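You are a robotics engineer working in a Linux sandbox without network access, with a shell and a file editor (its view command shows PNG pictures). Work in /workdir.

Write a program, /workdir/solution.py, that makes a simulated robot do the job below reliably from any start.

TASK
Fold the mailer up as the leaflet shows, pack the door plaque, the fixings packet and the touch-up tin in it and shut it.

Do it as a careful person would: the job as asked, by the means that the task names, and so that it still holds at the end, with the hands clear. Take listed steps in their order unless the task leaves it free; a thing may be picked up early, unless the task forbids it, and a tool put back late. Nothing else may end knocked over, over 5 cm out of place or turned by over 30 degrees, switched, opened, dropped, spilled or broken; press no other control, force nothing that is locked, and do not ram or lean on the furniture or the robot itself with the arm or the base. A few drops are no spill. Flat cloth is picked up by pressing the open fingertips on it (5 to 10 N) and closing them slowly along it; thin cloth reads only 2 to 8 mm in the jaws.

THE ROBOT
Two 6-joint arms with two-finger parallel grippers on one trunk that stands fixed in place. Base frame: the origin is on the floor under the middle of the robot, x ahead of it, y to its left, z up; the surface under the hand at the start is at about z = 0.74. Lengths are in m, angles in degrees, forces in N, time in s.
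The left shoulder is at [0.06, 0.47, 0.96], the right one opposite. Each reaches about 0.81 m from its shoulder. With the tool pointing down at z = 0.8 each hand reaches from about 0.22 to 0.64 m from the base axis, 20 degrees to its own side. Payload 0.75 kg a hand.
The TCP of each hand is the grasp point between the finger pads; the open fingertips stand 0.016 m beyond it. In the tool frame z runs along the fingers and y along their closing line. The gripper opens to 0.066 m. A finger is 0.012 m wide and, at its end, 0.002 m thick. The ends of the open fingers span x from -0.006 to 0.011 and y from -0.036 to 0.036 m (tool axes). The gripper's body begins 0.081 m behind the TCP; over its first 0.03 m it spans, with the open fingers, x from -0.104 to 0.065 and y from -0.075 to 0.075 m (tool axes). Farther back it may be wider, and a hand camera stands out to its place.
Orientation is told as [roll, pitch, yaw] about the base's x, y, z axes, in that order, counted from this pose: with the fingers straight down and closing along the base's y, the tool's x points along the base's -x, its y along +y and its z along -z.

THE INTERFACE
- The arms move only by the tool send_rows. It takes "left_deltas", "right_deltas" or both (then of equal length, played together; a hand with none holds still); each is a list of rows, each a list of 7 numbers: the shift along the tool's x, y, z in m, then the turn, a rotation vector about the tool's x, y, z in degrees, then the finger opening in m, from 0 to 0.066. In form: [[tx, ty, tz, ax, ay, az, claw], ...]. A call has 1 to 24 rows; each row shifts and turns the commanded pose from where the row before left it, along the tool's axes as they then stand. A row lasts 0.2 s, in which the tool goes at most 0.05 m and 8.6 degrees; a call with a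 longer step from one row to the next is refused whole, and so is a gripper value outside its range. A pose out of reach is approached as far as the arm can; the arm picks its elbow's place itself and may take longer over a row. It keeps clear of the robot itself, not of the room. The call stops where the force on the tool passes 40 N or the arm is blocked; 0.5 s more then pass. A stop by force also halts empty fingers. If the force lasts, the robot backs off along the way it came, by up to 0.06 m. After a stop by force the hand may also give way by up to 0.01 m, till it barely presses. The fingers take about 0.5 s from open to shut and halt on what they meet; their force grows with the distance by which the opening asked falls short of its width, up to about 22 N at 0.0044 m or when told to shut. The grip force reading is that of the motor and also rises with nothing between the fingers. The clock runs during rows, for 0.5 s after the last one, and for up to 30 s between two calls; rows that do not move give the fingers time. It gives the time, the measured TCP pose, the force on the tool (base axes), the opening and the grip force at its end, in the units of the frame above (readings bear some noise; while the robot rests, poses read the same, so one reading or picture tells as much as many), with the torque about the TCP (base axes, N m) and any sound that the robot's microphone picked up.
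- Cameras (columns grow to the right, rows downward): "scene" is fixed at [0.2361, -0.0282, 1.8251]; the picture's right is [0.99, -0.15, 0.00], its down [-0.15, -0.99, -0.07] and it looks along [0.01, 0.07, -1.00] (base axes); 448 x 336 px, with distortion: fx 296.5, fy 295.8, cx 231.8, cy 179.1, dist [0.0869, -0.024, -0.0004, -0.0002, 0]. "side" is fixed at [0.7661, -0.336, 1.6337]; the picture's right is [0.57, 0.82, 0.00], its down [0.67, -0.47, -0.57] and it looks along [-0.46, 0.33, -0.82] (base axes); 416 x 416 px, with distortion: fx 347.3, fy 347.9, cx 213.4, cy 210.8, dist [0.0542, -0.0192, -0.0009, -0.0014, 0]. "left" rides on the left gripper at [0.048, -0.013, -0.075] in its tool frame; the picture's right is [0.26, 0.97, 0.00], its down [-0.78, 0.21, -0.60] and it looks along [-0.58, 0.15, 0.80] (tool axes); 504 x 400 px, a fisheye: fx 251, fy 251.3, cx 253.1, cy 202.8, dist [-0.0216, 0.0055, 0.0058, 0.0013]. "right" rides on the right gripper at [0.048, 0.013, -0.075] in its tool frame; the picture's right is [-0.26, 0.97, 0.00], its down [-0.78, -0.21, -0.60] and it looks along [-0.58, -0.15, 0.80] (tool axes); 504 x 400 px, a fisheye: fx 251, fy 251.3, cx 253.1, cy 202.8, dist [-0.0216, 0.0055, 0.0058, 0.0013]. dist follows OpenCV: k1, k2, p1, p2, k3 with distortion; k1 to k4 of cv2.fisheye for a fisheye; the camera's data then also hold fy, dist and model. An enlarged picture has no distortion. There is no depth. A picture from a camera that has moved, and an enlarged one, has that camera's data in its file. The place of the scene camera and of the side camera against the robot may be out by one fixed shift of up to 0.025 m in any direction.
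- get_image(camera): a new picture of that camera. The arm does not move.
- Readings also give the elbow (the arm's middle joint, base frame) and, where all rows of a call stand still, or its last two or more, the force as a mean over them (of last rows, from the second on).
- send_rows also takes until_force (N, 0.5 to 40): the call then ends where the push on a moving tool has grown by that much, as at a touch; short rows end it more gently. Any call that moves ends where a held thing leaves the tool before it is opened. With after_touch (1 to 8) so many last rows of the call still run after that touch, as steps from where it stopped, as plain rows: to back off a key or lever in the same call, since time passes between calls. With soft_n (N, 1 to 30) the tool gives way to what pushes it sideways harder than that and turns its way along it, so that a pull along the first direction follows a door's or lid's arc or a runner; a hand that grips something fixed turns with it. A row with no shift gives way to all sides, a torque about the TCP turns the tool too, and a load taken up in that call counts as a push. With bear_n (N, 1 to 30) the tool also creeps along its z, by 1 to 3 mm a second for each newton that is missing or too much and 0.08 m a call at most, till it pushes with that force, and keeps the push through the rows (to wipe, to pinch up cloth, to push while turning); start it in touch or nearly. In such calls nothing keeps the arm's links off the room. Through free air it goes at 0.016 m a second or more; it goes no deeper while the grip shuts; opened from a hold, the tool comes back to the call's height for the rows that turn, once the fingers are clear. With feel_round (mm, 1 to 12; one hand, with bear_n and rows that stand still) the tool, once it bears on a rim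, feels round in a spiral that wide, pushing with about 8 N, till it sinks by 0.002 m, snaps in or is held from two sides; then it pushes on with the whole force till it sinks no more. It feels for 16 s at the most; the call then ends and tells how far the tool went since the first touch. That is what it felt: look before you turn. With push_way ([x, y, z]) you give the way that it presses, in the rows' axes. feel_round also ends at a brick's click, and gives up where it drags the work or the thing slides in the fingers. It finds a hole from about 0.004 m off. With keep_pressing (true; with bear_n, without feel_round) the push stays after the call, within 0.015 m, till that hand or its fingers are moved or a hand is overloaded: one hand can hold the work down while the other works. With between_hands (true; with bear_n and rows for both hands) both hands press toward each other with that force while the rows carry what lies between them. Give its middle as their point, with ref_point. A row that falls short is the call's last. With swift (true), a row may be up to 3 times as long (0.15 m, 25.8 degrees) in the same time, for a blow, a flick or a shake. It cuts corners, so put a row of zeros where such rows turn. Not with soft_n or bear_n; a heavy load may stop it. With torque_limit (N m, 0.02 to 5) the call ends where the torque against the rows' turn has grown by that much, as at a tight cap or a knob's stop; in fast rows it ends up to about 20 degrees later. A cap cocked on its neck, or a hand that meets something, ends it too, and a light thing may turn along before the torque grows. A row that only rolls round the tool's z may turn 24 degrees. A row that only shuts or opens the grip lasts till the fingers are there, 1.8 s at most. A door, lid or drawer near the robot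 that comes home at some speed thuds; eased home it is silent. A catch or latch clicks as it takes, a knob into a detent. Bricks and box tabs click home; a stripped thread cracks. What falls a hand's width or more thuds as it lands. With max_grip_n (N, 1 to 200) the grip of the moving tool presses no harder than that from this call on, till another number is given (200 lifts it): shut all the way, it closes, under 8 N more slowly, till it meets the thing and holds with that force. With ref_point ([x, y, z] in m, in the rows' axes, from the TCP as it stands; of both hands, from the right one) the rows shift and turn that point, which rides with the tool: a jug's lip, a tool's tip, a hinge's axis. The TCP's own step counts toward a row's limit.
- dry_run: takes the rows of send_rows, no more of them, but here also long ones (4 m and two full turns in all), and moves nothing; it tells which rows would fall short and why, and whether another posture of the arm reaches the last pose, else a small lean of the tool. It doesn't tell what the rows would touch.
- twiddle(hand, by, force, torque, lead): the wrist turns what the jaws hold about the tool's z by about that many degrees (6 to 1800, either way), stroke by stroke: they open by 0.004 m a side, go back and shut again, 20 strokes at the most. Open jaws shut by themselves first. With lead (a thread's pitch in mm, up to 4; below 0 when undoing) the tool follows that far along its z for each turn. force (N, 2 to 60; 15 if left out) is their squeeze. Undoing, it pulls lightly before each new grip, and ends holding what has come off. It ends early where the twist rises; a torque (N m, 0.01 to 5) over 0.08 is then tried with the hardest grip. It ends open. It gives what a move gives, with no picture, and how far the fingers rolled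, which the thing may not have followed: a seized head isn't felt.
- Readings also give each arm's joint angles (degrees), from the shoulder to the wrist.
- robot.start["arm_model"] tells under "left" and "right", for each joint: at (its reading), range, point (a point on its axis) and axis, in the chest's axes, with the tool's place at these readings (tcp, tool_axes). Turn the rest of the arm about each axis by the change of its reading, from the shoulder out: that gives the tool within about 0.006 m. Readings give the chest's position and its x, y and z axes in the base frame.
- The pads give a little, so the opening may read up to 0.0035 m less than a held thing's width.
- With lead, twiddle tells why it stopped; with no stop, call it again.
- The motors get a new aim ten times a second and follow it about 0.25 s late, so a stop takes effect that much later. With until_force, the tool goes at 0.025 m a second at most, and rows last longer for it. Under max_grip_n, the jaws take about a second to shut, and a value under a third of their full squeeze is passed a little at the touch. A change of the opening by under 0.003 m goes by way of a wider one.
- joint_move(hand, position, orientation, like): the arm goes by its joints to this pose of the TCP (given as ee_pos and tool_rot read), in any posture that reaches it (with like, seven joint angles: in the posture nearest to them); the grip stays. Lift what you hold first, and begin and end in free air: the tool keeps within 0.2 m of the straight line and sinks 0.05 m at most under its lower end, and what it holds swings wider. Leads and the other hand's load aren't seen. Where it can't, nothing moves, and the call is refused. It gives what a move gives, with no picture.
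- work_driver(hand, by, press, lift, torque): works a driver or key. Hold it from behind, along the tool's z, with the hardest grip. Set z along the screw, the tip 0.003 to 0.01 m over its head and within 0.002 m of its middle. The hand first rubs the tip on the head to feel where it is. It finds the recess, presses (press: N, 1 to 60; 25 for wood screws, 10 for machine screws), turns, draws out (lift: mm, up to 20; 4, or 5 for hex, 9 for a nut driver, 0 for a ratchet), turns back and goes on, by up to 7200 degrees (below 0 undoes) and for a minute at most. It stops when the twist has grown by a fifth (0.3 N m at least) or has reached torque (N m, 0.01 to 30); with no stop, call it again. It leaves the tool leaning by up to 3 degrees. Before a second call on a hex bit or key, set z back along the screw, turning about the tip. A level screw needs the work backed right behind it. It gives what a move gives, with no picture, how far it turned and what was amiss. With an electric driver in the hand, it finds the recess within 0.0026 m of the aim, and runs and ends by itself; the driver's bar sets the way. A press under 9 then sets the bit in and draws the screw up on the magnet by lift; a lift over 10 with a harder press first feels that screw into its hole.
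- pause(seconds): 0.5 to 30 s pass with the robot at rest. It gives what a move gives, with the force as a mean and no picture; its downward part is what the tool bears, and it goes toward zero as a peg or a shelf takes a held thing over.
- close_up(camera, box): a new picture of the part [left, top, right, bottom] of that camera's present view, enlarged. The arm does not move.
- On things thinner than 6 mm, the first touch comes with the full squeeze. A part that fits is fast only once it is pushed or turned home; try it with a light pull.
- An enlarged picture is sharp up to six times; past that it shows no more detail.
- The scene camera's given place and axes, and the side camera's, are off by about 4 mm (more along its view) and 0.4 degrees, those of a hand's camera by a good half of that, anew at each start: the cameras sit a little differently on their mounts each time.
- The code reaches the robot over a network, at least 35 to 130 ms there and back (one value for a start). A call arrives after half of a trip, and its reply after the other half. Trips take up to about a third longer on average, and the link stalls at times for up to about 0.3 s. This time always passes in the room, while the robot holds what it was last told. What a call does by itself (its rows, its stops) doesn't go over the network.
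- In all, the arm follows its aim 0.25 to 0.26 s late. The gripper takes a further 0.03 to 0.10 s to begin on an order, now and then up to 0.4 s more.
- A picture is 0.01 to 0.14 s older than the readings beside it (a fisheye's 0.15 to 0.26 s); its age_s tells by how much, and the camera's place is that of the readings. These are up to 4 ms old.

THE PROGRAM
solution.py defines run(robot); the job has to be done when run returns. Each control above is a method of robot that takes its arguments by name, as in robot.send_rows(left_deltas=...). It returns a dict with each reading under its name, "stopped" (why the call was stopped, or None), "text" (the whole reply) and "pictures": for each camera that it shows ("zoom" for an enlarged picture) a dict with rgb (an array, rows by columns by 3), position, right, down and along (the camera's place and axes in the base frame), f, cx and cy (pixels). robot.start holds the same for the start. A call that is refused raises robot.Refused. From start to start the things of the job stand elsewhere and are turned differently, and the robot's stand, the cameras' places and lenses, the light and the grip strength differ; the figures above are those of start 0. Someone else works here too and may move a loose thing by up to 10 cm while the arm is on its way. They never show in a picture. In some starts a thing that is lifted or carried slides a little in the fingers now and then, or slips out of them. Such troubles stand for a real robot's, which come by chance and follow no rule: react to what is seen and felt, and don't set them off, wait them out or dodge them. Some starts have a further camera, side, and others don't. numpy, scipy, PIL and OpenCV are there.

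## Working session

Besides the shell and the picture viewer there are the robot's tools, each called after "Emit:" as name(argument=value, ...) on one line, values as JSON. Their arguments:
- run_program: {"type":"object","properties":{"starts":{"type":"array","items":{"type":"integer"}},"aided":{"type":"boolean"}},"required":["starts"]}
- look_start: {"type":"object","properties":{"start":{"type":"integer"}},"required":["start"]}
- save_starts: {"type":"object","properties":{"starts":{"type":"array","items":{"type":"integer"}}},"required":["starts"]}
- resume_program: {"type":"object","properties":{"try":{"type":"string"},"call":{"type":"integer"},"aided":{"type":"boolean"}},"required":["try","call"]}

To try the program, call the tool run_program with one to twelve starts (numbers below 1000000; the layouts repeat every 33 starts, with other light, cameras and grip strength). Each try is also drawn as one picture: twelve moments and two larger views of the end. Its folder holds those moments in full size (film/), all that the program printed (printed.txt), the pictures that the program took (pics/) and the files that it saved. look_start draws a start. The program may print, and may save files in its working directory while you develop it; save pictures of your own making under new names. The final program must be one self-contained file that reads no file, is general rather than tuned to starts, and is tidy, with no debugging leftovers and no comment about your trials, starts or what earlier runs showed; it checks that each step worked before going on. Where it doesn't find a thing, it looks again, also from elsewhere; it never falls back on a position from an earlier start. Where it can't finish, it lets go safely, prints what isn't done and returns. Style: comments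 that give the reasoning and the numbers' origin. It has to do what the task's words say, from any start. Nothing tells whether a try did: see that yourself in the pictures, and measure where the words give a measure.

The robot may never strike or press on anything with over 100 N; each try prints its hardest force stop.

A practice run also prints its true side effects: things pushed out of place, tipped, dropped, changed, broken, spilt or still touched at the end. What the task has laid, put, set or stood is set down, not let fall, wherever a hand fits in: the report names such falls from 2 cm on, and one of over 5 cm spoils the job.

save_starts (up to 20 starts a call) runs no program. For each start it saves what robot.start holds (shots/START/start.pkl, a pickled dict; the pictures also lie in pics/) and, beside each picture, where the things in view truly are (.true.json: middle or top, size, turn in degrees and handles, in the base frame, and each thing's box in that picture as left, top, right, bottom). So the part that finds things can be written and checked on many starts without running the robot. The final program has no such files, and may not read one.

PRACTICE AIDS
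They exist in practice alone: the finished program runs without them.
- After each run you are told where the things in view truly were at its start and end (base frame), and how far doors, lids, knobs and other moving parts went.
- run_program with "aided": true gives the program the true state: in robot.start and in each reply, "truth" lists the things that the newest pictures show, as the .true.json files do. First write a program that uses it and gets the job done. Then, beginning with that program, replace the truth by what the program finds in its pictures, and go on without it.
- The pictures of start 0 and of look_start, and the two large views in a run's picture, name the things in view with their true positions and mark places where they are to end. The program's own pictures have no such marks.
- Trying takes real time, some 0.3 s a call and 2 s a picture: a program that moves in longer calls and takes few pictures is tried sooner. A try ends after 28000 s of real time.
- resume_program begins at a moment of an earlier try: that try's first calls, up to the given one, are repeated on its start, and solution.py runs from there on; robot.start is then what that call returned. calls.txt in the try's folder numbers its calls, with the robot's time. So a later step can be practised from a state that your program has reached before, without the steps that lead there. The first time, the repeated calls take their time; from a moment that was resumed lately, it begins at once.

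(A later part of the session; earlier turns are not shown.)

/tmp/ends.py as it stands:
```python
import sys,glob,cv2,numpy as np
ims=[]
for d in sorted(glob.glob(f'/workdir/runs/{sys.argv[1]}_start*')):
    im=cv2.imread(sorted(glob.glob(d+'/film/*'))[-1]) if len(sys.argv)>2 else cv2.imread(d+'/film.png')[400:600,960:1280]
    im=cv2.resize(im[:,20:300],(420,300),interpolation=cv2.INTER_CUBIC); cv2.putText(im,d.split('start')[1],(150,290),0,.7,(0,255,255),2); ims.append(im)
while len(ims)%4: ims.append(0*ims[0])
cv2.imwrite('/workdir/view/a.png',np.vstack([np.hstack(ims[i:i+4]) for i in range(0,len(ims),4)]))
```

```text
truly, at the end (base frame, m): mailer middle [0.371, 0.007, 0.741], turned -88.0 degrees; door plaque middle [0.369, 0.009, 0.751], turned 92.0 degrees; mailer inside top [0.375, 0.007, 0.743], turned -88.0 degrees; fixings packet middle [0.369, 0.041, 0.767], turned -89.0 degrees; touch-up tin middle [0.371, -0.027, 0.767], turned -167.0 degrees; mailer left wall top middle [0.367, 0.097, 0.807], turned to 83.8 degrees (shut 90.0, open 0.0); mailer right wall top middle [0.374, -0.083, 0.807], turned to 88.5 degrees (shut 90.0, open 0.0); mailer left front ear middle [0.338, 0.096, 0.772], turned to 89.5 degrees (shut 90.0, open 0.0); mailer left outer wall middle [0.367, 0.1, 0.774], turned to 89.6 degrees (shut 90.0, open 0.0); mailer left inner wall middle [0.367, 0.093, 0.775], turned to 95.5 degrees (shut 90.0, open 0.0); mailer right front ear middle [0.345, -0.084, 0.772], turned to 89.5 degrees (shut 90.0, open 0.0); mailer left lid wing middle [0.371, 0.086, 0.781], turned to 97.4 degrees (shut 90.0, open 0.0); mailer right outer wall middle [0.374, -0.087, 0.774], turned to 89.6 degrees (shut 90.0, open 0.0); mailer left back ear middle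 [0.398, 0.098, 0.773], turned to 89.5 degrees (shut 90.0, open 0.0); mailer right inner wall middle [0.374, -0.079, 0.775], turned to 90.9 degrees (shut 90.0, open 0.0); name slat middle [0.31, -0.64, 0.761], turned -90.0 degrees
truly, parts that move: mailer left back ear turns from 90 (shut) to 0 (open) degrees: 0 at the start, 0 to 158.4 on the way, 89.5 at the end; mailer left lid wing turns from 90 (shut) to 0 (open) degrees: 0 at the start, -1.4 to 172 on the way, 97.4 at the end; mailer left outer wall turns from 90 (shut) to 0 (open) degrees: -0 at the start, -5.9 to 90.4 on the way, 89.6 at the end; mailer back wall turns from 90 (shut) to 0 (open) degrees: -0 at the start, -0.1 to 95.1 on the way, 89.3 at the end; mailer left wall top turns from 90 (shut) to 0 (open) degrees: 0 at the start, 0 to 98.9 on the way, 83.8 at the end; mailer left inner wall turns from 90 (shut) to 0 (open) degrees: 0 at the start, -0.1 to 104.8 on the way, 95.5 at the end; mailer lid turns from 90 (shut) to 0 (open) degrees: -0 at the start, -48.1 to 98.8 on the way, 93.1 at the end; mailer left front ear turns from 90 (shut) to 0 (open) degrees: -0 at the start, -32.8 to 160.3 on the way, 89.5 at the end
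The mailer is folded, packed and shut.

start 2014: the program ran to its end; ended at 711 s after 443 calls; force stops 0; side effects: none; picture: runs/128_start2014/film.png
truly, at the start (base frame, m): mailer middle [0.383, -0.05, 0.741], turned -109.0 degrees; door plaque middle [0.424, 0.266, 0.748], turned 150.0 degrees; mailer inside top [0.387, -0.052, 0.743], turned -109.0 degrees; fixings packet middle [0.599, -0.337, 0.748], turned 40.0 degrees; touch-up tin middle [0.461, -0.292, 0.748], turned 168.0 degrees; mailer right inner wall middle [0.318, -0.237, 0.741], turned to 0.0 degrees (shut 90.0, open 0.0); mailer right wall top middle [0.33, -0.203, 0.741], turned to 0.0 degrees (shut 90.0, open 0.0); mailer right outer wall middle [0.341, -0.169, 0.741], turned to -0.0 degrees (shut 90.0, open 0.0); mailer left front ear middle [0.34, 0.085, 0.741], turned to -0.0 degrees (shut 90.0, open 0.0); mailer right back ear middle [0.426, -0.186, 0.741], turned to 0.0 degrees (shut 90.0, open 0.0); mailer left outer wall middle [0.424, 0.069, 0.741], turned to -0.0 degrees (shut 90.0, open 0.0); mailer left wall top middle [0.436, 0.102, 0.741], turned to 0.0 degrees (shut 90.0, open 0.0); mailer left inner wall middle [0.448, 0.136, 0.741], turned to 0.0 degrees (shut 90.0, open 0.0); mailer right front ear middle [0.265, -0.13, 0.741], turned to -0.0 degrees (shut 90.0, open 0.0); mailer front wall middle [0.302, -0.022, 0.741], turned to 0.0 degrees (shut 90.0, open 0.0); mailer right lid wing middle [0.51, -0.207, 0.741], turned to 0.0 degrees (shut 90.0, open 0.0)
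truly, at the end (base frame, m): mailer middle [0.369, -0.001, 0.741], turned -88.0 degrees; door plaque middle [0.368, 0.0, 0.751], turned 90.0 degrees; mailer inside top [0.373, -0.001, 0.743], turned -88.0 degrees; fixings packet middle [0.368, 0.034, 0.767], turned 92.0 degrees; touch-up tin middle [0.373, -0.038, 0.767], turned -49.0 degrees; mailer left wall top middle [0.367, 0.089, 0.807], turned to 84.7 degrees (shut 90.0, open 0.0); mailer right wall top middle [0.372, -0.091, 0.807], turned to 80.5 degrees (shut 90.0, open 0.0); mailer left front ear middle [0.336, 0.088, 0.773], turned to 89.5 degrees (shut 90.0, open 0.0); mailer left outer wall middle [0.366, 0.092, 0.774], turned to 89.6 degrees (shut 90.0, open 0.0); mailer right front ear middle [0.341, -0.092, 0.773], turned to 89.6 degrees (shut 90.0, open 0.0); mailer left inner wall middle [0.367, 0.085, 0.775], turned to 94.7 degrees (shut 90.0, open 0.0); mailer left lid wing middle [0.368, 0.078, 0.78], turned to 96.5 degrees (shut 90.0, open 0.0); mailer right outer wall middle [0.372, -0.095, 0.774], turned to 89.7 degrees (shut 90.0, open 0.0); mailer right inner wall middle [0.371, -0.088, 0.776], turned to 98.8 degrees (shut 90.0, open 0.0); mailer left back ear middle [0.396, 0.09, 0.772], turned to 89.5 degrees (shut 90.0, open 0.0); mailer right lid wing middle [0.373, -0.082, 0.78], turned to 91.8 degrees (shut 90.0, open 0.0)
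truly, parts that move: mailer right inner wall turns from 90 (shut) to 0 (open) degrees: 0 at the start, -0.1 to 108.4 on the way, 98.8 at the end; mailer right wall top turns from 90 (shut) to 0 (open) degrees: 0 at the start, 0 to 87.6 on the way, 80.5 at the end; mailer right outer wall turns from 90 (shut) to 0 (open) degrees: -0 at the start, -0 to 90.4 on the way, 89.7 at the end; mailer left front ear turns from 90 (shut) to 0 (open) degrees: -0 at the start, -36 to 159.4 on the way, 89.5 at the end; mailer right back ear turns from 90 (shut) to 0 (open) degrees: 0 at the start, 0 to 159.7 on the way, 89.5 at the end; mailer left outer wall turns from 90 (shut) to 0 (open) degrees: -0 at the start, -0 to 90.4 on the way, 89.6 at the end; mailer left wall top turns from 90 (shut) to 0 (open) degrees: 0 at the start, 0 to 99.3 on the way, 84.7 at the end; mailer left inner wall turns from 90 (shut) to 0 (open) degrees: 0 at the start, 0 to 97 on the way, 94.7 at the end
The mailer is folded, packed and shut.

start 2015: the program ran to its end; ended at 690 s after 431 calls; force stops 2, the hardest at 40 N; side effects: none; picture: runs/128_start2015/film.png
truly, at the start (base frame, m): mailer middle [0.341, -0.007, 0.741], turned -122.0 degrees; door plaque middle [0.405, 0.362, 0.748], turned -95.0 degrees; mailer inside top [0.344, -0.009, 0.743], turned -122.0 degrees; fixings packet middle [0.349, -0.301, 0.748], turned -12.0 degrees; touch-up tin middle [0.465, -0.303, 0.748], turned -112.0 degrees; mailer right lid wing middle [0.429, -0.188, 0.741], turned to 0.0 degrees (shut 90.0, open 0.0); mailer right back ear middle [0.352, -0.149, 0.741], turned to 0.0 degrees (shut 90.0, open 0.0); mailer lid middle [0.486, -0.098, 0.741], turned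 to -0.0 degrees (shut 90.0, open 0.0); mailer tuck flap middle [0.555, -0.142, 0.741], turned to -0.0 degrees (shut 90.0, open 0.0); mailer back wall middle [0.414, -0.053, 0.741], turned to -0.0 degrees (shut 90.0, open 0.0); mailer right outer wall middle [0.274, -0.114, 0.741], turned to -0.0 degrees (shut 90.0, open 0.0); mailer right wall top middle [0.254, -0.144, 0.741], turned to 0.0 degrees (shut 90.0, open 0.0); mailer right inner wall middle [0.236, -0.174, 0.741], turned to 0.0 degrees (shut 90.0, open 0.0); mailer front wall middle [0.268, 0.039, 0.741], turned to 0.0 degrees (shut 90.0, open 0.0); mailer left front ear middle [0.329, 0.135, 0.741], turned to -0.0 degrees (shut 90.0, open 0.0); mailer left lid wing middle [0.542, -0.009, 0.741], turned to 0.0 degrees (shut 90.0, open 0.0)
truly, at the end (base frame, m): mailer middle [0.369, 0.002, 0.741], turned -89.0 degrees; door plaque middle [0.369, 0.005, 0.751], turned -89.0 degrees; mailer inside top [0.373, 0.002, 0.743], turned -89.0 degrees; fixings packet middle [0.367, 0.034, 0.767], turned 90.0 degrees; touch-up tin middle [0.373, -0.033, 0.767], turned 68.0 degrees; mailer left wall top middle [0.367, 0.092, 0.807], turned to 85.7 degrees (shut 90.0, open 0.0); mailer right wall top middle [0.371, -0.089, 0.807], turned to 84.3 degrees (shut 90.0, open 0.0); mailer left front ear middle [0.338, 0.091, 0.772], turned to 89.5 degrees (shut 90.0, open 0.0); mailer left outer wall middle [0.367, 0.095, 0.774], turned to 89.6 degrees (shut 90.0, open 0.0); mailer left inner wall middle [0.367, 0.088, 0.775], turned to 93.7 degrees (shut 90.0, open 0.0); mailer right front ear middle [0.342, -0.089, 0.772], turned to 89.5 degrees (shut 90.0, open 0.0); mailer left lid wing middle [0.371, 0.081,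 0.78], turned to 95.4 degrees (shut 90.0, open 0.0); mailer right outer wall middle [0.371, -0.092, 0.774], turned to 89.6 degrees (shut 90.0, open 0.0); mailer left back ear middle [0.398, 0.092, 0.773], turned to 89.5 degrees (shut 90.0, open 0.0); mailer right inner wall middle [0.371, -0.085, 0.775], turned to 95.0 degrees (shut 90.0, open 0.0); mailer right lid wing middle [0.374, -0.079, 0.78], turned to 94.4 degrees (shut 90.0, open 0.0)
truly, parts that move: mailer right lid wing turns from 90 (shut) to 0 (open) degrees: 0 at the start, -11.7 to 161.5 on the way, 94.4 at the end; mailer right back ear turns from 90 (shut) to 0 (open) degrees: 0 at the start, 0 to 156.9 on the way, 89.5 at the end; mailer lid turns from 90 (shut) to 0 (open) degrees: -0 at the start, -45.5 to 99.1 on the way, 93.1 at the end; mailer tuck flap turns from 90 (shut) to 0 (open) degrees: -0 at the start, -0 to 99.7 on the way, 86.4 at the end; mailer back wall turns from 90 (shut) to 0 (open) degrees: -0 at the start, -0 to 89.3 on the way, 89.3 at the end; mailer right outer wall turns from 90 (shut) to 0 (open) degrees: -0 at the start, -0 to 90.5 on the way, 89.6 at the end; mailer right wall top turns from 90 (shut) to 0 (open) degrees: 0 at the start, 0 to 87.4 on the way, 84.3 at the end; mailer right inner wall turns from 90 (shut) to 0 (open) degrees: 0 at the start, -0.1 to 110.6 on the way, 95 at the end
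The mailer is folded, packed and shut.

start 2016: the program ran to its end; ended at 717 s after 421 calls; force stops 0; side effects: none; picture: runs/128_start2016/film.png
truly, at the start (base frame, m): mailer middle [0.31, -0.024, 0.741], turned -67.0 degrees; door plaque middle [0.455, 0.358, 0.748], turned -46.0 degrees; mailer inside top [0.313, -0.023, 0.743], turned -67.0 degrees; fixings packet middle [0.566, -0.276, 0.748], turned -33.0 degrees; touch-up tin middle [0.415, -0.314, 0.748], turned -36.0 degrees; mailer left back ear middle [0.344, 0.114, 0.741], turned to 0.0 degrees (shut 90.0, open 0.0); mailer back wall middle [0.39, 0.009, 0.741], turned to -0.0 degrees (shut 90.0, open 0.0); mailer left outer wall middle [0.261, 0.092, 0.741], turned to -0.0 degrees (shut 90.0, open 0.0); mailer left lid wing middle [0.426, 0.14, 0.741], turned to 0.0 degrees (shut 90.0, open 0.0); mailer left wall top middle [0.247, 0.125, 0.741], turned to 0.0 degrees (shut 90.0, open 0.0); mailer lid middle [0.468, 0.042, 0.741], turned to -0.0 degrees (shut 90.0, open 0.0); mailer right inner wall middle [0.387, -0.206, 0.741], turned to 0.0 degrees (shut 90.0, open 0.0); mailer left inner wall middle [0.233, 0.157, 0.741], turned to 0.0 degrees (shut 90.0, open 0.0); mailer right wall top middle [0.373, -0.173, 0.741], turned to 0.0 degrees (shut 90.0, open 0.0); mailer left front ear middle [0.187, 0.047, 0.741], turned to -0.0 degrees (shut 90.0, open 0.0); mailer front wall middle [0.23, -0.058, 0.741], turned to 0.0 degrees (shut 90.0, open 0.0)
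truly, at the end (base frame, m): mailer middle [0.365, 0.002, 0.741], turned -87.0 degrees; door plaque middle [0.36, 0.002, 0.751], turned -87.0 degrees; mailer inside top [0.369, 0.002, 0.743], turned -87.0 degrees; fixings packet middle [0.36, 0.033, 0.767], turned 93.0 degrees; touch-up tin middle [0.368, -0.035, 0.767], turned 128.0 degrees; mailer left wall top middle [0.36, 0.092, 0.807], turned to 78.1 degrees (shut 90.0, open 0.0); mailer right wall top middle [0.371, -0.088, 0.807], turned to 79.6 degrees (shut 90.0, open 0.0); mailer left front ear middle [0.33, 0.09, 0.772], turned to 89.5 degrees (shut 90.0, open 0.0); mailer left outer wall middle [0.36, 0.095, 0.774], turned to 89.7 degrees (shut 90.0, open 0.0); mailer left inner wall middle [0.36, 0.088, 0.776], turned to 101.1 degrees (shut 90.0, open 0.0); mailer left lid wing middle [0.364, 0.083, 0.78], turned to 91.9 degrees (shut 90.0, open 0.0); mailer right outer wall middle [0.371, -0.091, 0.774], turned to 89.7 degrees (shut 90.0, open 0.0); mailer right inner wall middle [0.371, -0.084, 0.776], turned to 99.7 degrees (shut 90.0, open 0.0); mailer left back ear middle [0.39, 0.094, 0.773], turned to 89.5 degrees (shut 90.0, open 0.0); mailer right lid wing middle [0.373, -0.079, 0.78], turned to 92.8 degrees (shut 90.0, open 0.0); name slat middle [0.31, -0.69, 0.761], turned -90.0 degrees
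truly, parts that move: mailer left back ear turns from 90 (shut) to 0 (open) degrees: 0 at the start, 0 to 160.5 on the way, 89.5 at the end; mailer back wall turns from 90 (shut) to 0 (open) degrees: -0 at the start, -0.1 to 89.3 on the way, 89.3 at the end; mailer left outer wall turns from 90 (shut) to 0 (open) degrees: -0 at the start, -0 to 90.4 on the way, 89.7 at the end; mailer left lid wing turns from 90 (shut) to 0 (open) degrees: 0 at the start, 0 to 164.4 on the way, 91.9 at the end; mailer left wall top turns from 90 (shut) to 0 (open) degrees: 0 at the start, 0 to 82.9 on the way, 78.1 at the end; mailer lid turns from 90 (shut) to 0 (open) degrees: -0 at the start, -44.6 to 99.8 on the way, 93 at the end; mailer right inner wall turns from 90 (shut) to 0 (open) degrees: 0 at the start, -0.1 to 110.7 on the way, 99.7 at the end; mailer left inner wall turns from 90 (shut) to 0 (open) degrees: 0 at the start, -0.1 to 111.1 on the way, 101.1 at the end
The mailer is folded, packed and shut.

start 2017: the program ran to its end; ended at 745 s after 434 calls; force stops 0; side effects: none; picture: runs/128_start2017/film.png
truly, at the start (base frame, m): mailer middle [0.271, -0.022, 0.741], turned -90.0 degrees; door plaque middle [0.577, 0.314, 0.748], turned 75.0 degrees; mailer inside top [0.275, -0.022, 0.743], turned -90.0 degrees; fixings packet middle [0.375, -0.393, 0.748], turned 36.0 degrees; touch-up tin middle [0.541, -0.231, 0.748], turned -26.0 degrees; mailer right back ear middle [0.357, -0.136, 0.741], turned to 0.0 degrees (shut 90.0, open 0.0); mailer left back ear middle [0.356, 0.092, 0.741], turned to 0.0 degrees (shut 90.0, open 0.0); mailer right wall top middle [0.272, -0.184, 0.741], turned to 0.0 degrees (shut 90.0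, open 0.0); mailer left outer wall middle [0.271, 0.104, 0.741], turned to -0.0 degrees (shut 90.0, open 0.0); mailer right inner wall middle [0.272, -0.219, 0.741], turned to 0.0 degrees (shut 90.0, open 0.0); mailer right lid wing middle [0.443, -0.127, 0.741], turned to 0.0 degrees (shut 90.0, open 0.0); mailer right outer wall middle [0.272, -0.148, 0.741], turned to -0.0 degrees (shut 90.0, open 0.0); mailer left wall top middle [0.271, 0.14, 0.741], turned to 0.0 degrees (shut 90.0, open 0.0); mailer left lid wing middle [0.442, 0.085, 0.741], turned to 0.0 degrees (shut 90.0, open 0.0); mailer back wall middle [0.358, -0.022, 0.741], turned to -0.0 degrees (shut 90.0, open 0.0); mailer left inner wall middle [0.271, 0.175, 0.741], turned to 0.0 degrees (shut 90.0, open 0.0)
truly, at the end (base frame, m): mailer middle [0.365, -0.002, 0.741], turned -90.0 degrees; door plaque middle [0.366, 0.003, 0.751], turned 89.0 degrees; mailer inside top [0.369, -0.002, 0.743], turned -90.0 degrees; fixings packet middle [0.365, 0.03, 0.767], turned 90.0 degrees; touch-up tin middle [0.369, -0.037, 0.767], turned 96.0 degrees; mailer left wall top middle [0.366, 0.089, 0.807], turned to 85.1 degrees (shut 90.0, open 0.0); mailer right wall top middle [0.364, -0.092, 0.807], turned to 85.7 degrees (shut 90.0, open 0.0); mailer left front ear middle [0.336, 0.089, 0.772], turned to 89.5 degrees (shut 90.0, open 0.0); mailer right front ear middle [0.335, -0.091, 0.772], turned to 89.5 degrees (shut 90.0, open 0.0); mailer left outer wall middle [0.366, 0.092, 0.774], turned to 89.6 degrees (shut 90.0, open 0.0); mailer right outer wall middle [0.364, -0.095, 0.774], turned to 89.6 degrees (shut 90.0, open 0.0); mailer left inner wall middle [0.366, 0.085, 0.775], turned to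 94.3 degrees (shut 90.0, open 0.0); mailer right inner wall middle [0.364, -0.088, 0.775], turned to 93.7 degrees (shut 90.0, open 0.0); mailer right lid wing middle [0.368, -0.083, 0.78], turned to 90.9 degrees (shut 90.0, open 0.0); mailer left lid wing middle [0.369, 0.079, 0.78], turned to 93.8 degrees (shut 90.0, open 0.0); mailer left back ear middle [0.396, 0.088, 0.773], turned to 89.5 degrees (shut 90.0, open 0.0)
truly, parts that move: mailer right back ear turns from 90 (shut) to 0 (open) degrees: 0 at the start, 0 to 156.7 on the way, 89.5 at the end; mailer left back ear turns from 90 (shut) to 0 (open) degrees: 0 at the start, 0 to 161.3 on the way, 89.5 at the end; mailer right wall top turns from 90 (shut) to 0 (open) degrees: 0 at the start, 0 to 86.9 on the way, 85.7 at the end; mailer left outer wall turns from 90 (shut) to 0 (open) degrees: -0 at the start, -0 to 90.4 on the way, 89.6 at the end; mailer right inner wall turns from 90 (shut) to 0 (open) degrees: 0 at the start, -0.1 to 111.1 on the way, 93.7 at the end; mailer right lid wing turns from 90 (shut) to 0 (open) degrees: 0 at the start, -9.6 to 165 on the way, 90.9 at the end; mailer right outer wall turns from 90 (shut) to 0 (open) degrees: -0 at the start, -0 to 90.5 on the way, 89.6 at the end; mailer left wall top turns from 90 (shut) to 0 (open) degrees: 0 at the start, 0 to 96.8 on the way, 85.1 at the end
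The mailer is folded, packed and shut.

start 2018: the program ran to its end; ended at 683 s after 421 calls; force stops 2, the hardest at 40 N; side effects: none; picture: runs/128_start2018/film.png
truly, at the start (base frame, m): mailer middle [0.265, -0.021, 0.741], turned -77.0 degrees; door plaque middle [0.302, 0.376, 0.748], turned 155.0 degrees; mailer inside top [0.269, -0.02, 0.743], turned -77.0 degrees; fixings packet middle [0.289, -0.426, 0.748], turned -122.0 degrees; touch-up tin middle [0.353, -0.333, 0.748], turned -156.0 degrees; mailer left back ear middle [0.322, 0.11, 0.741], turned to 0.0 degrees (shut 90.0, open 0.0); mailer left lid wing middle [0.407, 0.122, 0.741], turned to 0.0 degrees (shut 90.0, open 0.0); mailer back wall middle [0.349, -0.001, 0.741], turned to -0.0 degrees (shut 90.0, open 0.0); mailer lid middle [0.432, 0.019, 0.741], turned to -0.0 degrees (shut 90.0, open 0.0); mailer left outer wall middle [0.236, 0.102, 0.741], turned to -0.0 degrees (shut 90.0, open 0.0); mailer left wall top middle [0.228, 0.137, 0.741], turned to 0.0 degrees (shut 90.0, open 0.0); mailer right inner wall middle [0.311, -0.212, 0.741], turned to 0.0 degrees (shut 90.0, open 0.0); mailer left inner wall middle [0.219, 0.171, 0.741], turned to 0.0 degrees (shut 90.0, open 0.0); mailer tuck flap middle [0.511, 0.038, 0.741], turned to -0.0 degrees (shut 90.0, open 0.0); mailer right wall top middle [0.302, -0.178, 0.741], turned to 0.0 degrees (shut 90.0, open 0.0); mailer right back ear middle [0.374, -0.112, 0.741], turned to 0.0 degrees (shut 90.0, open 0.0)
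truly, at the end (base frame, m): mailer middle [0.36, 0.002, 0.741], turned -87.0 degrees; door plaque middle [0.359, 0.005, 0.751], turned 92.0 degrees; mailer inside top [0.364, 0.003, 0.743], turned -87.0 degrees; fixings packet middle [0.353, 0.037, 0.767], turned 91.0 degrees; touch-up tin middle [0.359, -0.033, 0.767], turned 9.0 degrees; mailer left wall top middle [0.356, 0.092, 0.807], turned to 86.5 degrees (shut 90.0, open 0.0); mailer right wall top middle [0.364, -0.088, 0.807], turned to 89.8 degrees (shut 90.0, open 0.0); mailer left front ear middle [0.327, 0.091, 0.772], turned to 89.5 degrees (shut 90.0, open 0.0); mailer left outer wall middle [0.356, 0.096, 0.774], turned to 89.6 degrees (shut 90.0, open 0.0); mailer left inner wall middle [0.356, 0.089, 0.775], turned to 92.8 degrees (shut 90.0, open 0.0); mailer right front ear middle [0.335, -0.089, 0.772], turned to 89.5 degrees (shut 90.0, open 0.0); mailer left lid wing middle [0.36, 0.082, 0.781], turned to 96.7 degrees (shut 90.0, open 0.0); mailer right outer wall middle [0.365, -0.091, 0.774], turned to 89.6 degrees (shut 90.0, open 0.0); mailer left back ear middle [0.386, 0.094, 0.773], turned to 89.5 degrees (shut 90.0, open 0.0); mailer right inner wall middle [0.364, -0.084, 0.775], turned to 89.6 degrees (shut 90.0, open 0.0); mailer right lid wing middle [0.367, -0.08, 0.78], turned to 89.5 degrees (shut 90.0, open 0.0)
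truly, parts that move: mailer left back ear turns from 90 (shut) to 0 (open) degrees: 0 at the start, 0 to 158.9 on the way, 89.5 at the end; mailer left lid wing turns from 90 (shut) to 0 (open) degrees: 0 at the start, -0.3 to 172 on the way, 96.7 at the end; mailer back wall turns from 90 (shut) to 0 (open) degrees: -0 at the start, -0.1 to 89.3 on the way, 89.3 at the end; mailer lid turns from 90 (shut) to 0 (open) degrees: -0 at the start, -45.7 to 98.7 on the way, 93.1 at the end; mailer left outer wall turns from 90 (shut) to 0 (open) degrees: -0 at the start, -0 to 90.4 on the way, 89.6 at the end; mailer left wall top turns from 90 (shut) to 0 (open) degrees: 0 at the start, 0 to 98.3 on the way, 86.5 at the end; mailer right inner wall turns from 90 (shut) to 0 (open) degrees: 0 at the start, -0.1 to 107.1 on the way, 89.6 at the end; mailer left inner wall turns from 90 (shut) to 0 (open) degrees: 0 at the start, -0.2 to 95.7 on the way, 92.8 at the end
The mailer is folded, packed and shut.

start 2019: the program ran to its end; ended at 662 s after 410 calls; force stops 0; side effects: none; picture: runs/128_start2019/film.png
truly, at the start (base frame, m): mailer middle [0.322, -0.033, 0.741], turned -63.0 degrees; door plaque middle [0.334, 0.364, 0.748], turned -43.0 degrees; mailer inside top [0.326, -0.031, 0.743], turned -63.0 degrees; fixings packet middle [0.528, -0.239, 0.748], turned -66.0 degrees; touch-up tin middle [0.571, -0.356, 0.748], turned -69.0 degrees; mailer left back ear middle [0.347, 0.107, 0.741], turned to 0.0 degrees (shut 90.0, open 0.0); mailer left outer wall middle [0.266, 0.08, 0.741], turned to -0.0 degrees (shut 90.0, open 0.0); mailer left wall top middle [0.25, 0.112, 0.741], turned to 0.0 degrees (shut 90.0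, open 0.0); mailer left lid wing middle [0.428, 0.138, 0.741], turned to 0.0 degrees (shut 90.0, open 0.0); mailer left inner wall middle [0.234, 0.143, 0.741], turned to 0.0 degrees (shut 90.0, open 0.0); mailer back wall middle [0.4, 0.006, 0.741], turned to -0.0 degrees (shut 90.0, open 0.0); mailer lid middle [0.475, 0.044, 0.741], turned to -0.0 degrees (shut 90.0, open 0.0); mailer left front ear middle [0.195, 0.031, 0.741], turned to -0.0 degrees (shut 90.0, open 0.0); mailer right front ear middle [0.297, -0.173, 0.741], turned to -0.0 degrees (shut 90.0, open 0.0); mailer right outer wall middle [0.378, -0.146, 0.741], turned to -0.0 degrees (shut 90.0, open 0.0); mailer right wall top middle [0.394, -0.178, 0.741], turned to 0.0 degrees (shut 90.0, open 0.0)
truly, at the end (base frame, m): mailer middle [0.367, 0.002, 0.741], turned -85.0 degrees; door plaque middle [0.368, -0.001, 0.751], turned 94.0 degrees; mailer inside top [0.371, 0.002, 0.743], turned -85.0 degrees; fixings packet middle [0.361, 0.033, 0.767], turned -86.0 degrees; touch-up tin middle [0.37, -0.035, 0.767], turned 74.0 degrees; mailer left wall top middle [0.36, 0.092, 0.807], turned to 84.3 degrees (shut 90.0, open 0.0); mailer right wall top middle [0.375, -0.088, 0.807], turned to 83.8 degrees (shut 90.0, open 0.0); mailer left front ear middle [0.331, 0.09, 0.772], turned to 89.5 degrees (shut 90.0, open 0.0); mailer left outer wall middle [0.36, 0.095, 0.774], turned to 89.6 degrees (shut 90.0, open 0.0); mailer left inner wall middle [0.361, 0.088, 0.775], turned to 95.0 degrees (shut 90.0, open 0.0); mailer right front ear middle [0.345, -0.09, 0.772], turned to 89.5 degrees (shut 90.0, open 0.0); mailer left lid wing middle [0.365, 0.082, 0.78], turned to 95.6 degrees (shut 90.0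, open 0.0); mailer right outer wall middle [0.375, -0.091, 0.774], turned to 89.6 degrees (shut 90.0, open 0.0); mailer left back ear middle [0.391, 0.094, 0.773], turned to 89.5 degrees (shut 90.0, open 0.0); mailer right inner wall middle [0.374, -0.084, 0.775], turned to 95.5 degrees (shut 90.0, open 0.0); mailer right lid wing middle [0.377, -0.079, 0.78], turned to 91.9 degrees (shut 90.0, open 0.0)
truly, parts that move: mailer left back ear turns from 90 (shut) to 0 (open) degrees: 0 at the start, 0 to 159.9 on the way, 89.5 at the end; mailer left outer wall turns from 90 (shut) to 0 (open) degrees: -0 at the start, -0 to 90.4 on the way, 89.6 at the end; mailer left wall top turns from 90 (shut) to 0 (open) degrees: 0 at the start, 0 to 98.2 on the way, 84.3 at the end; mailer left lid wing turns from 90 (shut) to 0 (open) degrees: 0 at the start, 0 to 169.9 on the way, 95.6 at the end; mailer left inner wall turns from 90 (shut) to 0 (open) degrees: 0 at the start, -0.1 to 109 on the way, 95 at the end; mailer back wall turns from 90 (shut) to 0 (open) degrees: -0 at the start, -0.1 to 90.2 on the way, 89.3 at the end; mailer lid turns from 90 (shut) to 0 (open) degrees: -0 at the start, -49.3 to 99.2 on the way, 93.1 at the end; mailer left front ear turns from 90 (shut) to 0 (open) degrees: -0 at the start, -30.8 to 159.6 on the way, 89.5 at the end
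The mailer is folded, packed and shut.
```

```bash
cd /workdir; python3 /tmp/ends.py 128; cmp solution.py runs/128_start2019/solution.py && echo "same as tested"; grep -nE "open\(|pickle|truth|imwrite|np\.save|np\.load|print\(|^import|^from" solution.py; grep -niE "#.*(trial|start [0-9]|earlier run|debug|todo)" solution.py; wc -l solution.py
```

```text
same as tested
11:import time
12:from collections import namedtuple
13:from contextlib import contextmanager, suppress
15:import cv2
16:import numpy as np
17:from scipy.optimize import least_squares
18:from scipy.spatial.transform import Rotation
1995:            print(f"Stopped because {why}. Not done: {'; '.join(what for what, _ in STEPS[i:])}.")
1999:                print(f"The hands could not be drawn clear: {why}.")
2001:    print("The mailer is folded, packed and shut.")
2001 solution.py
```

View /workdir/view/a.png

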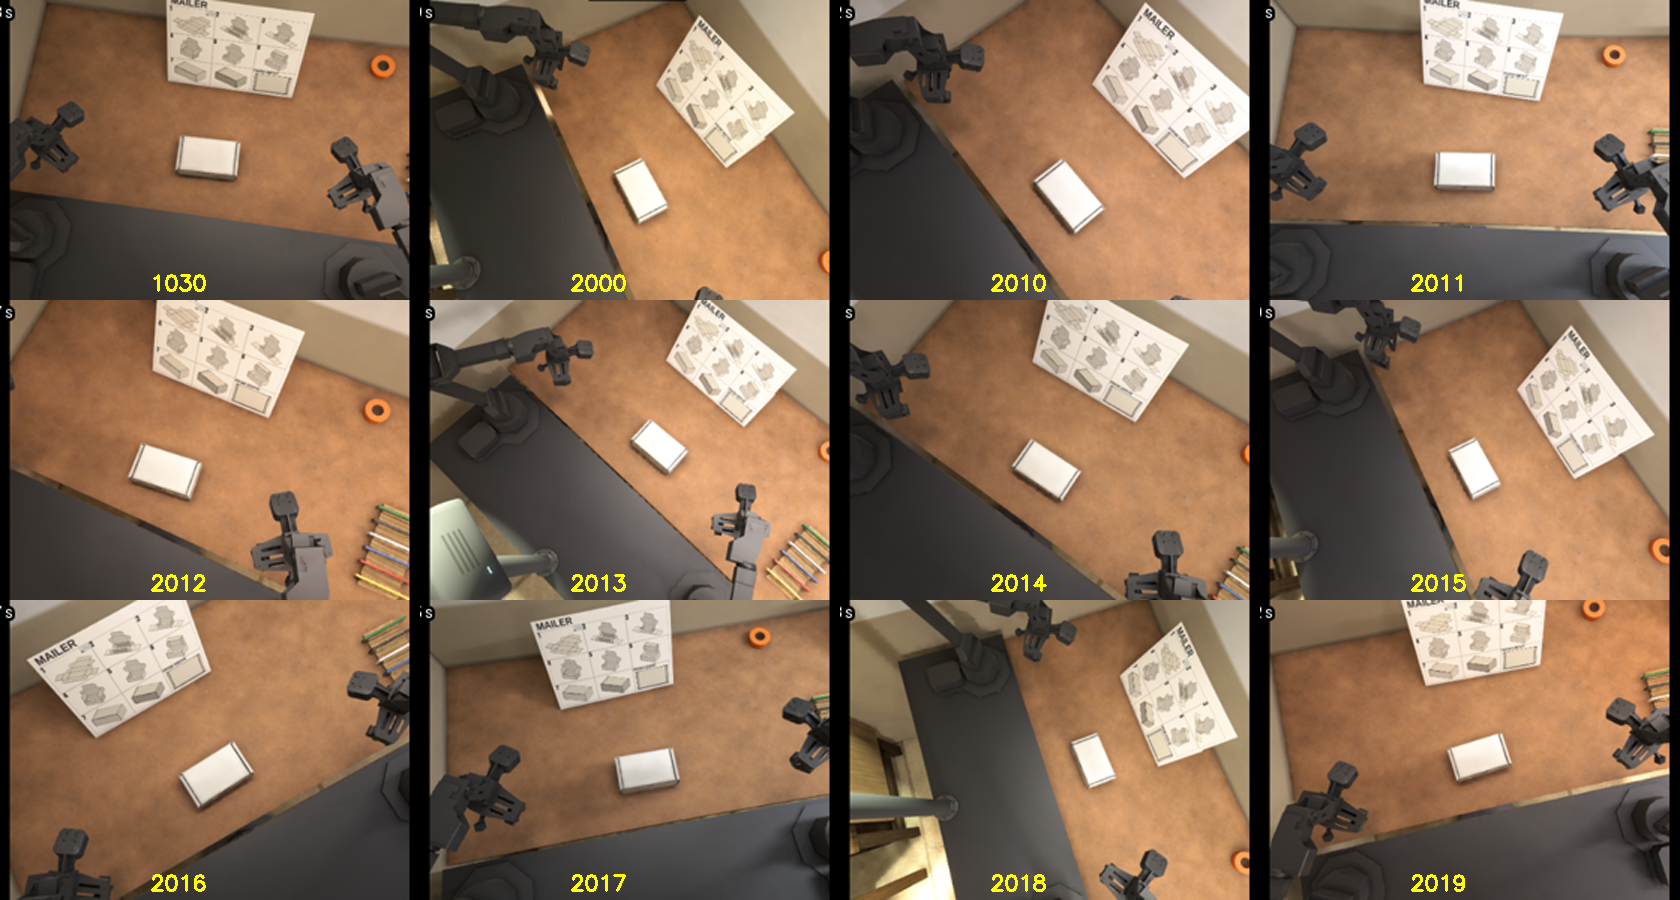

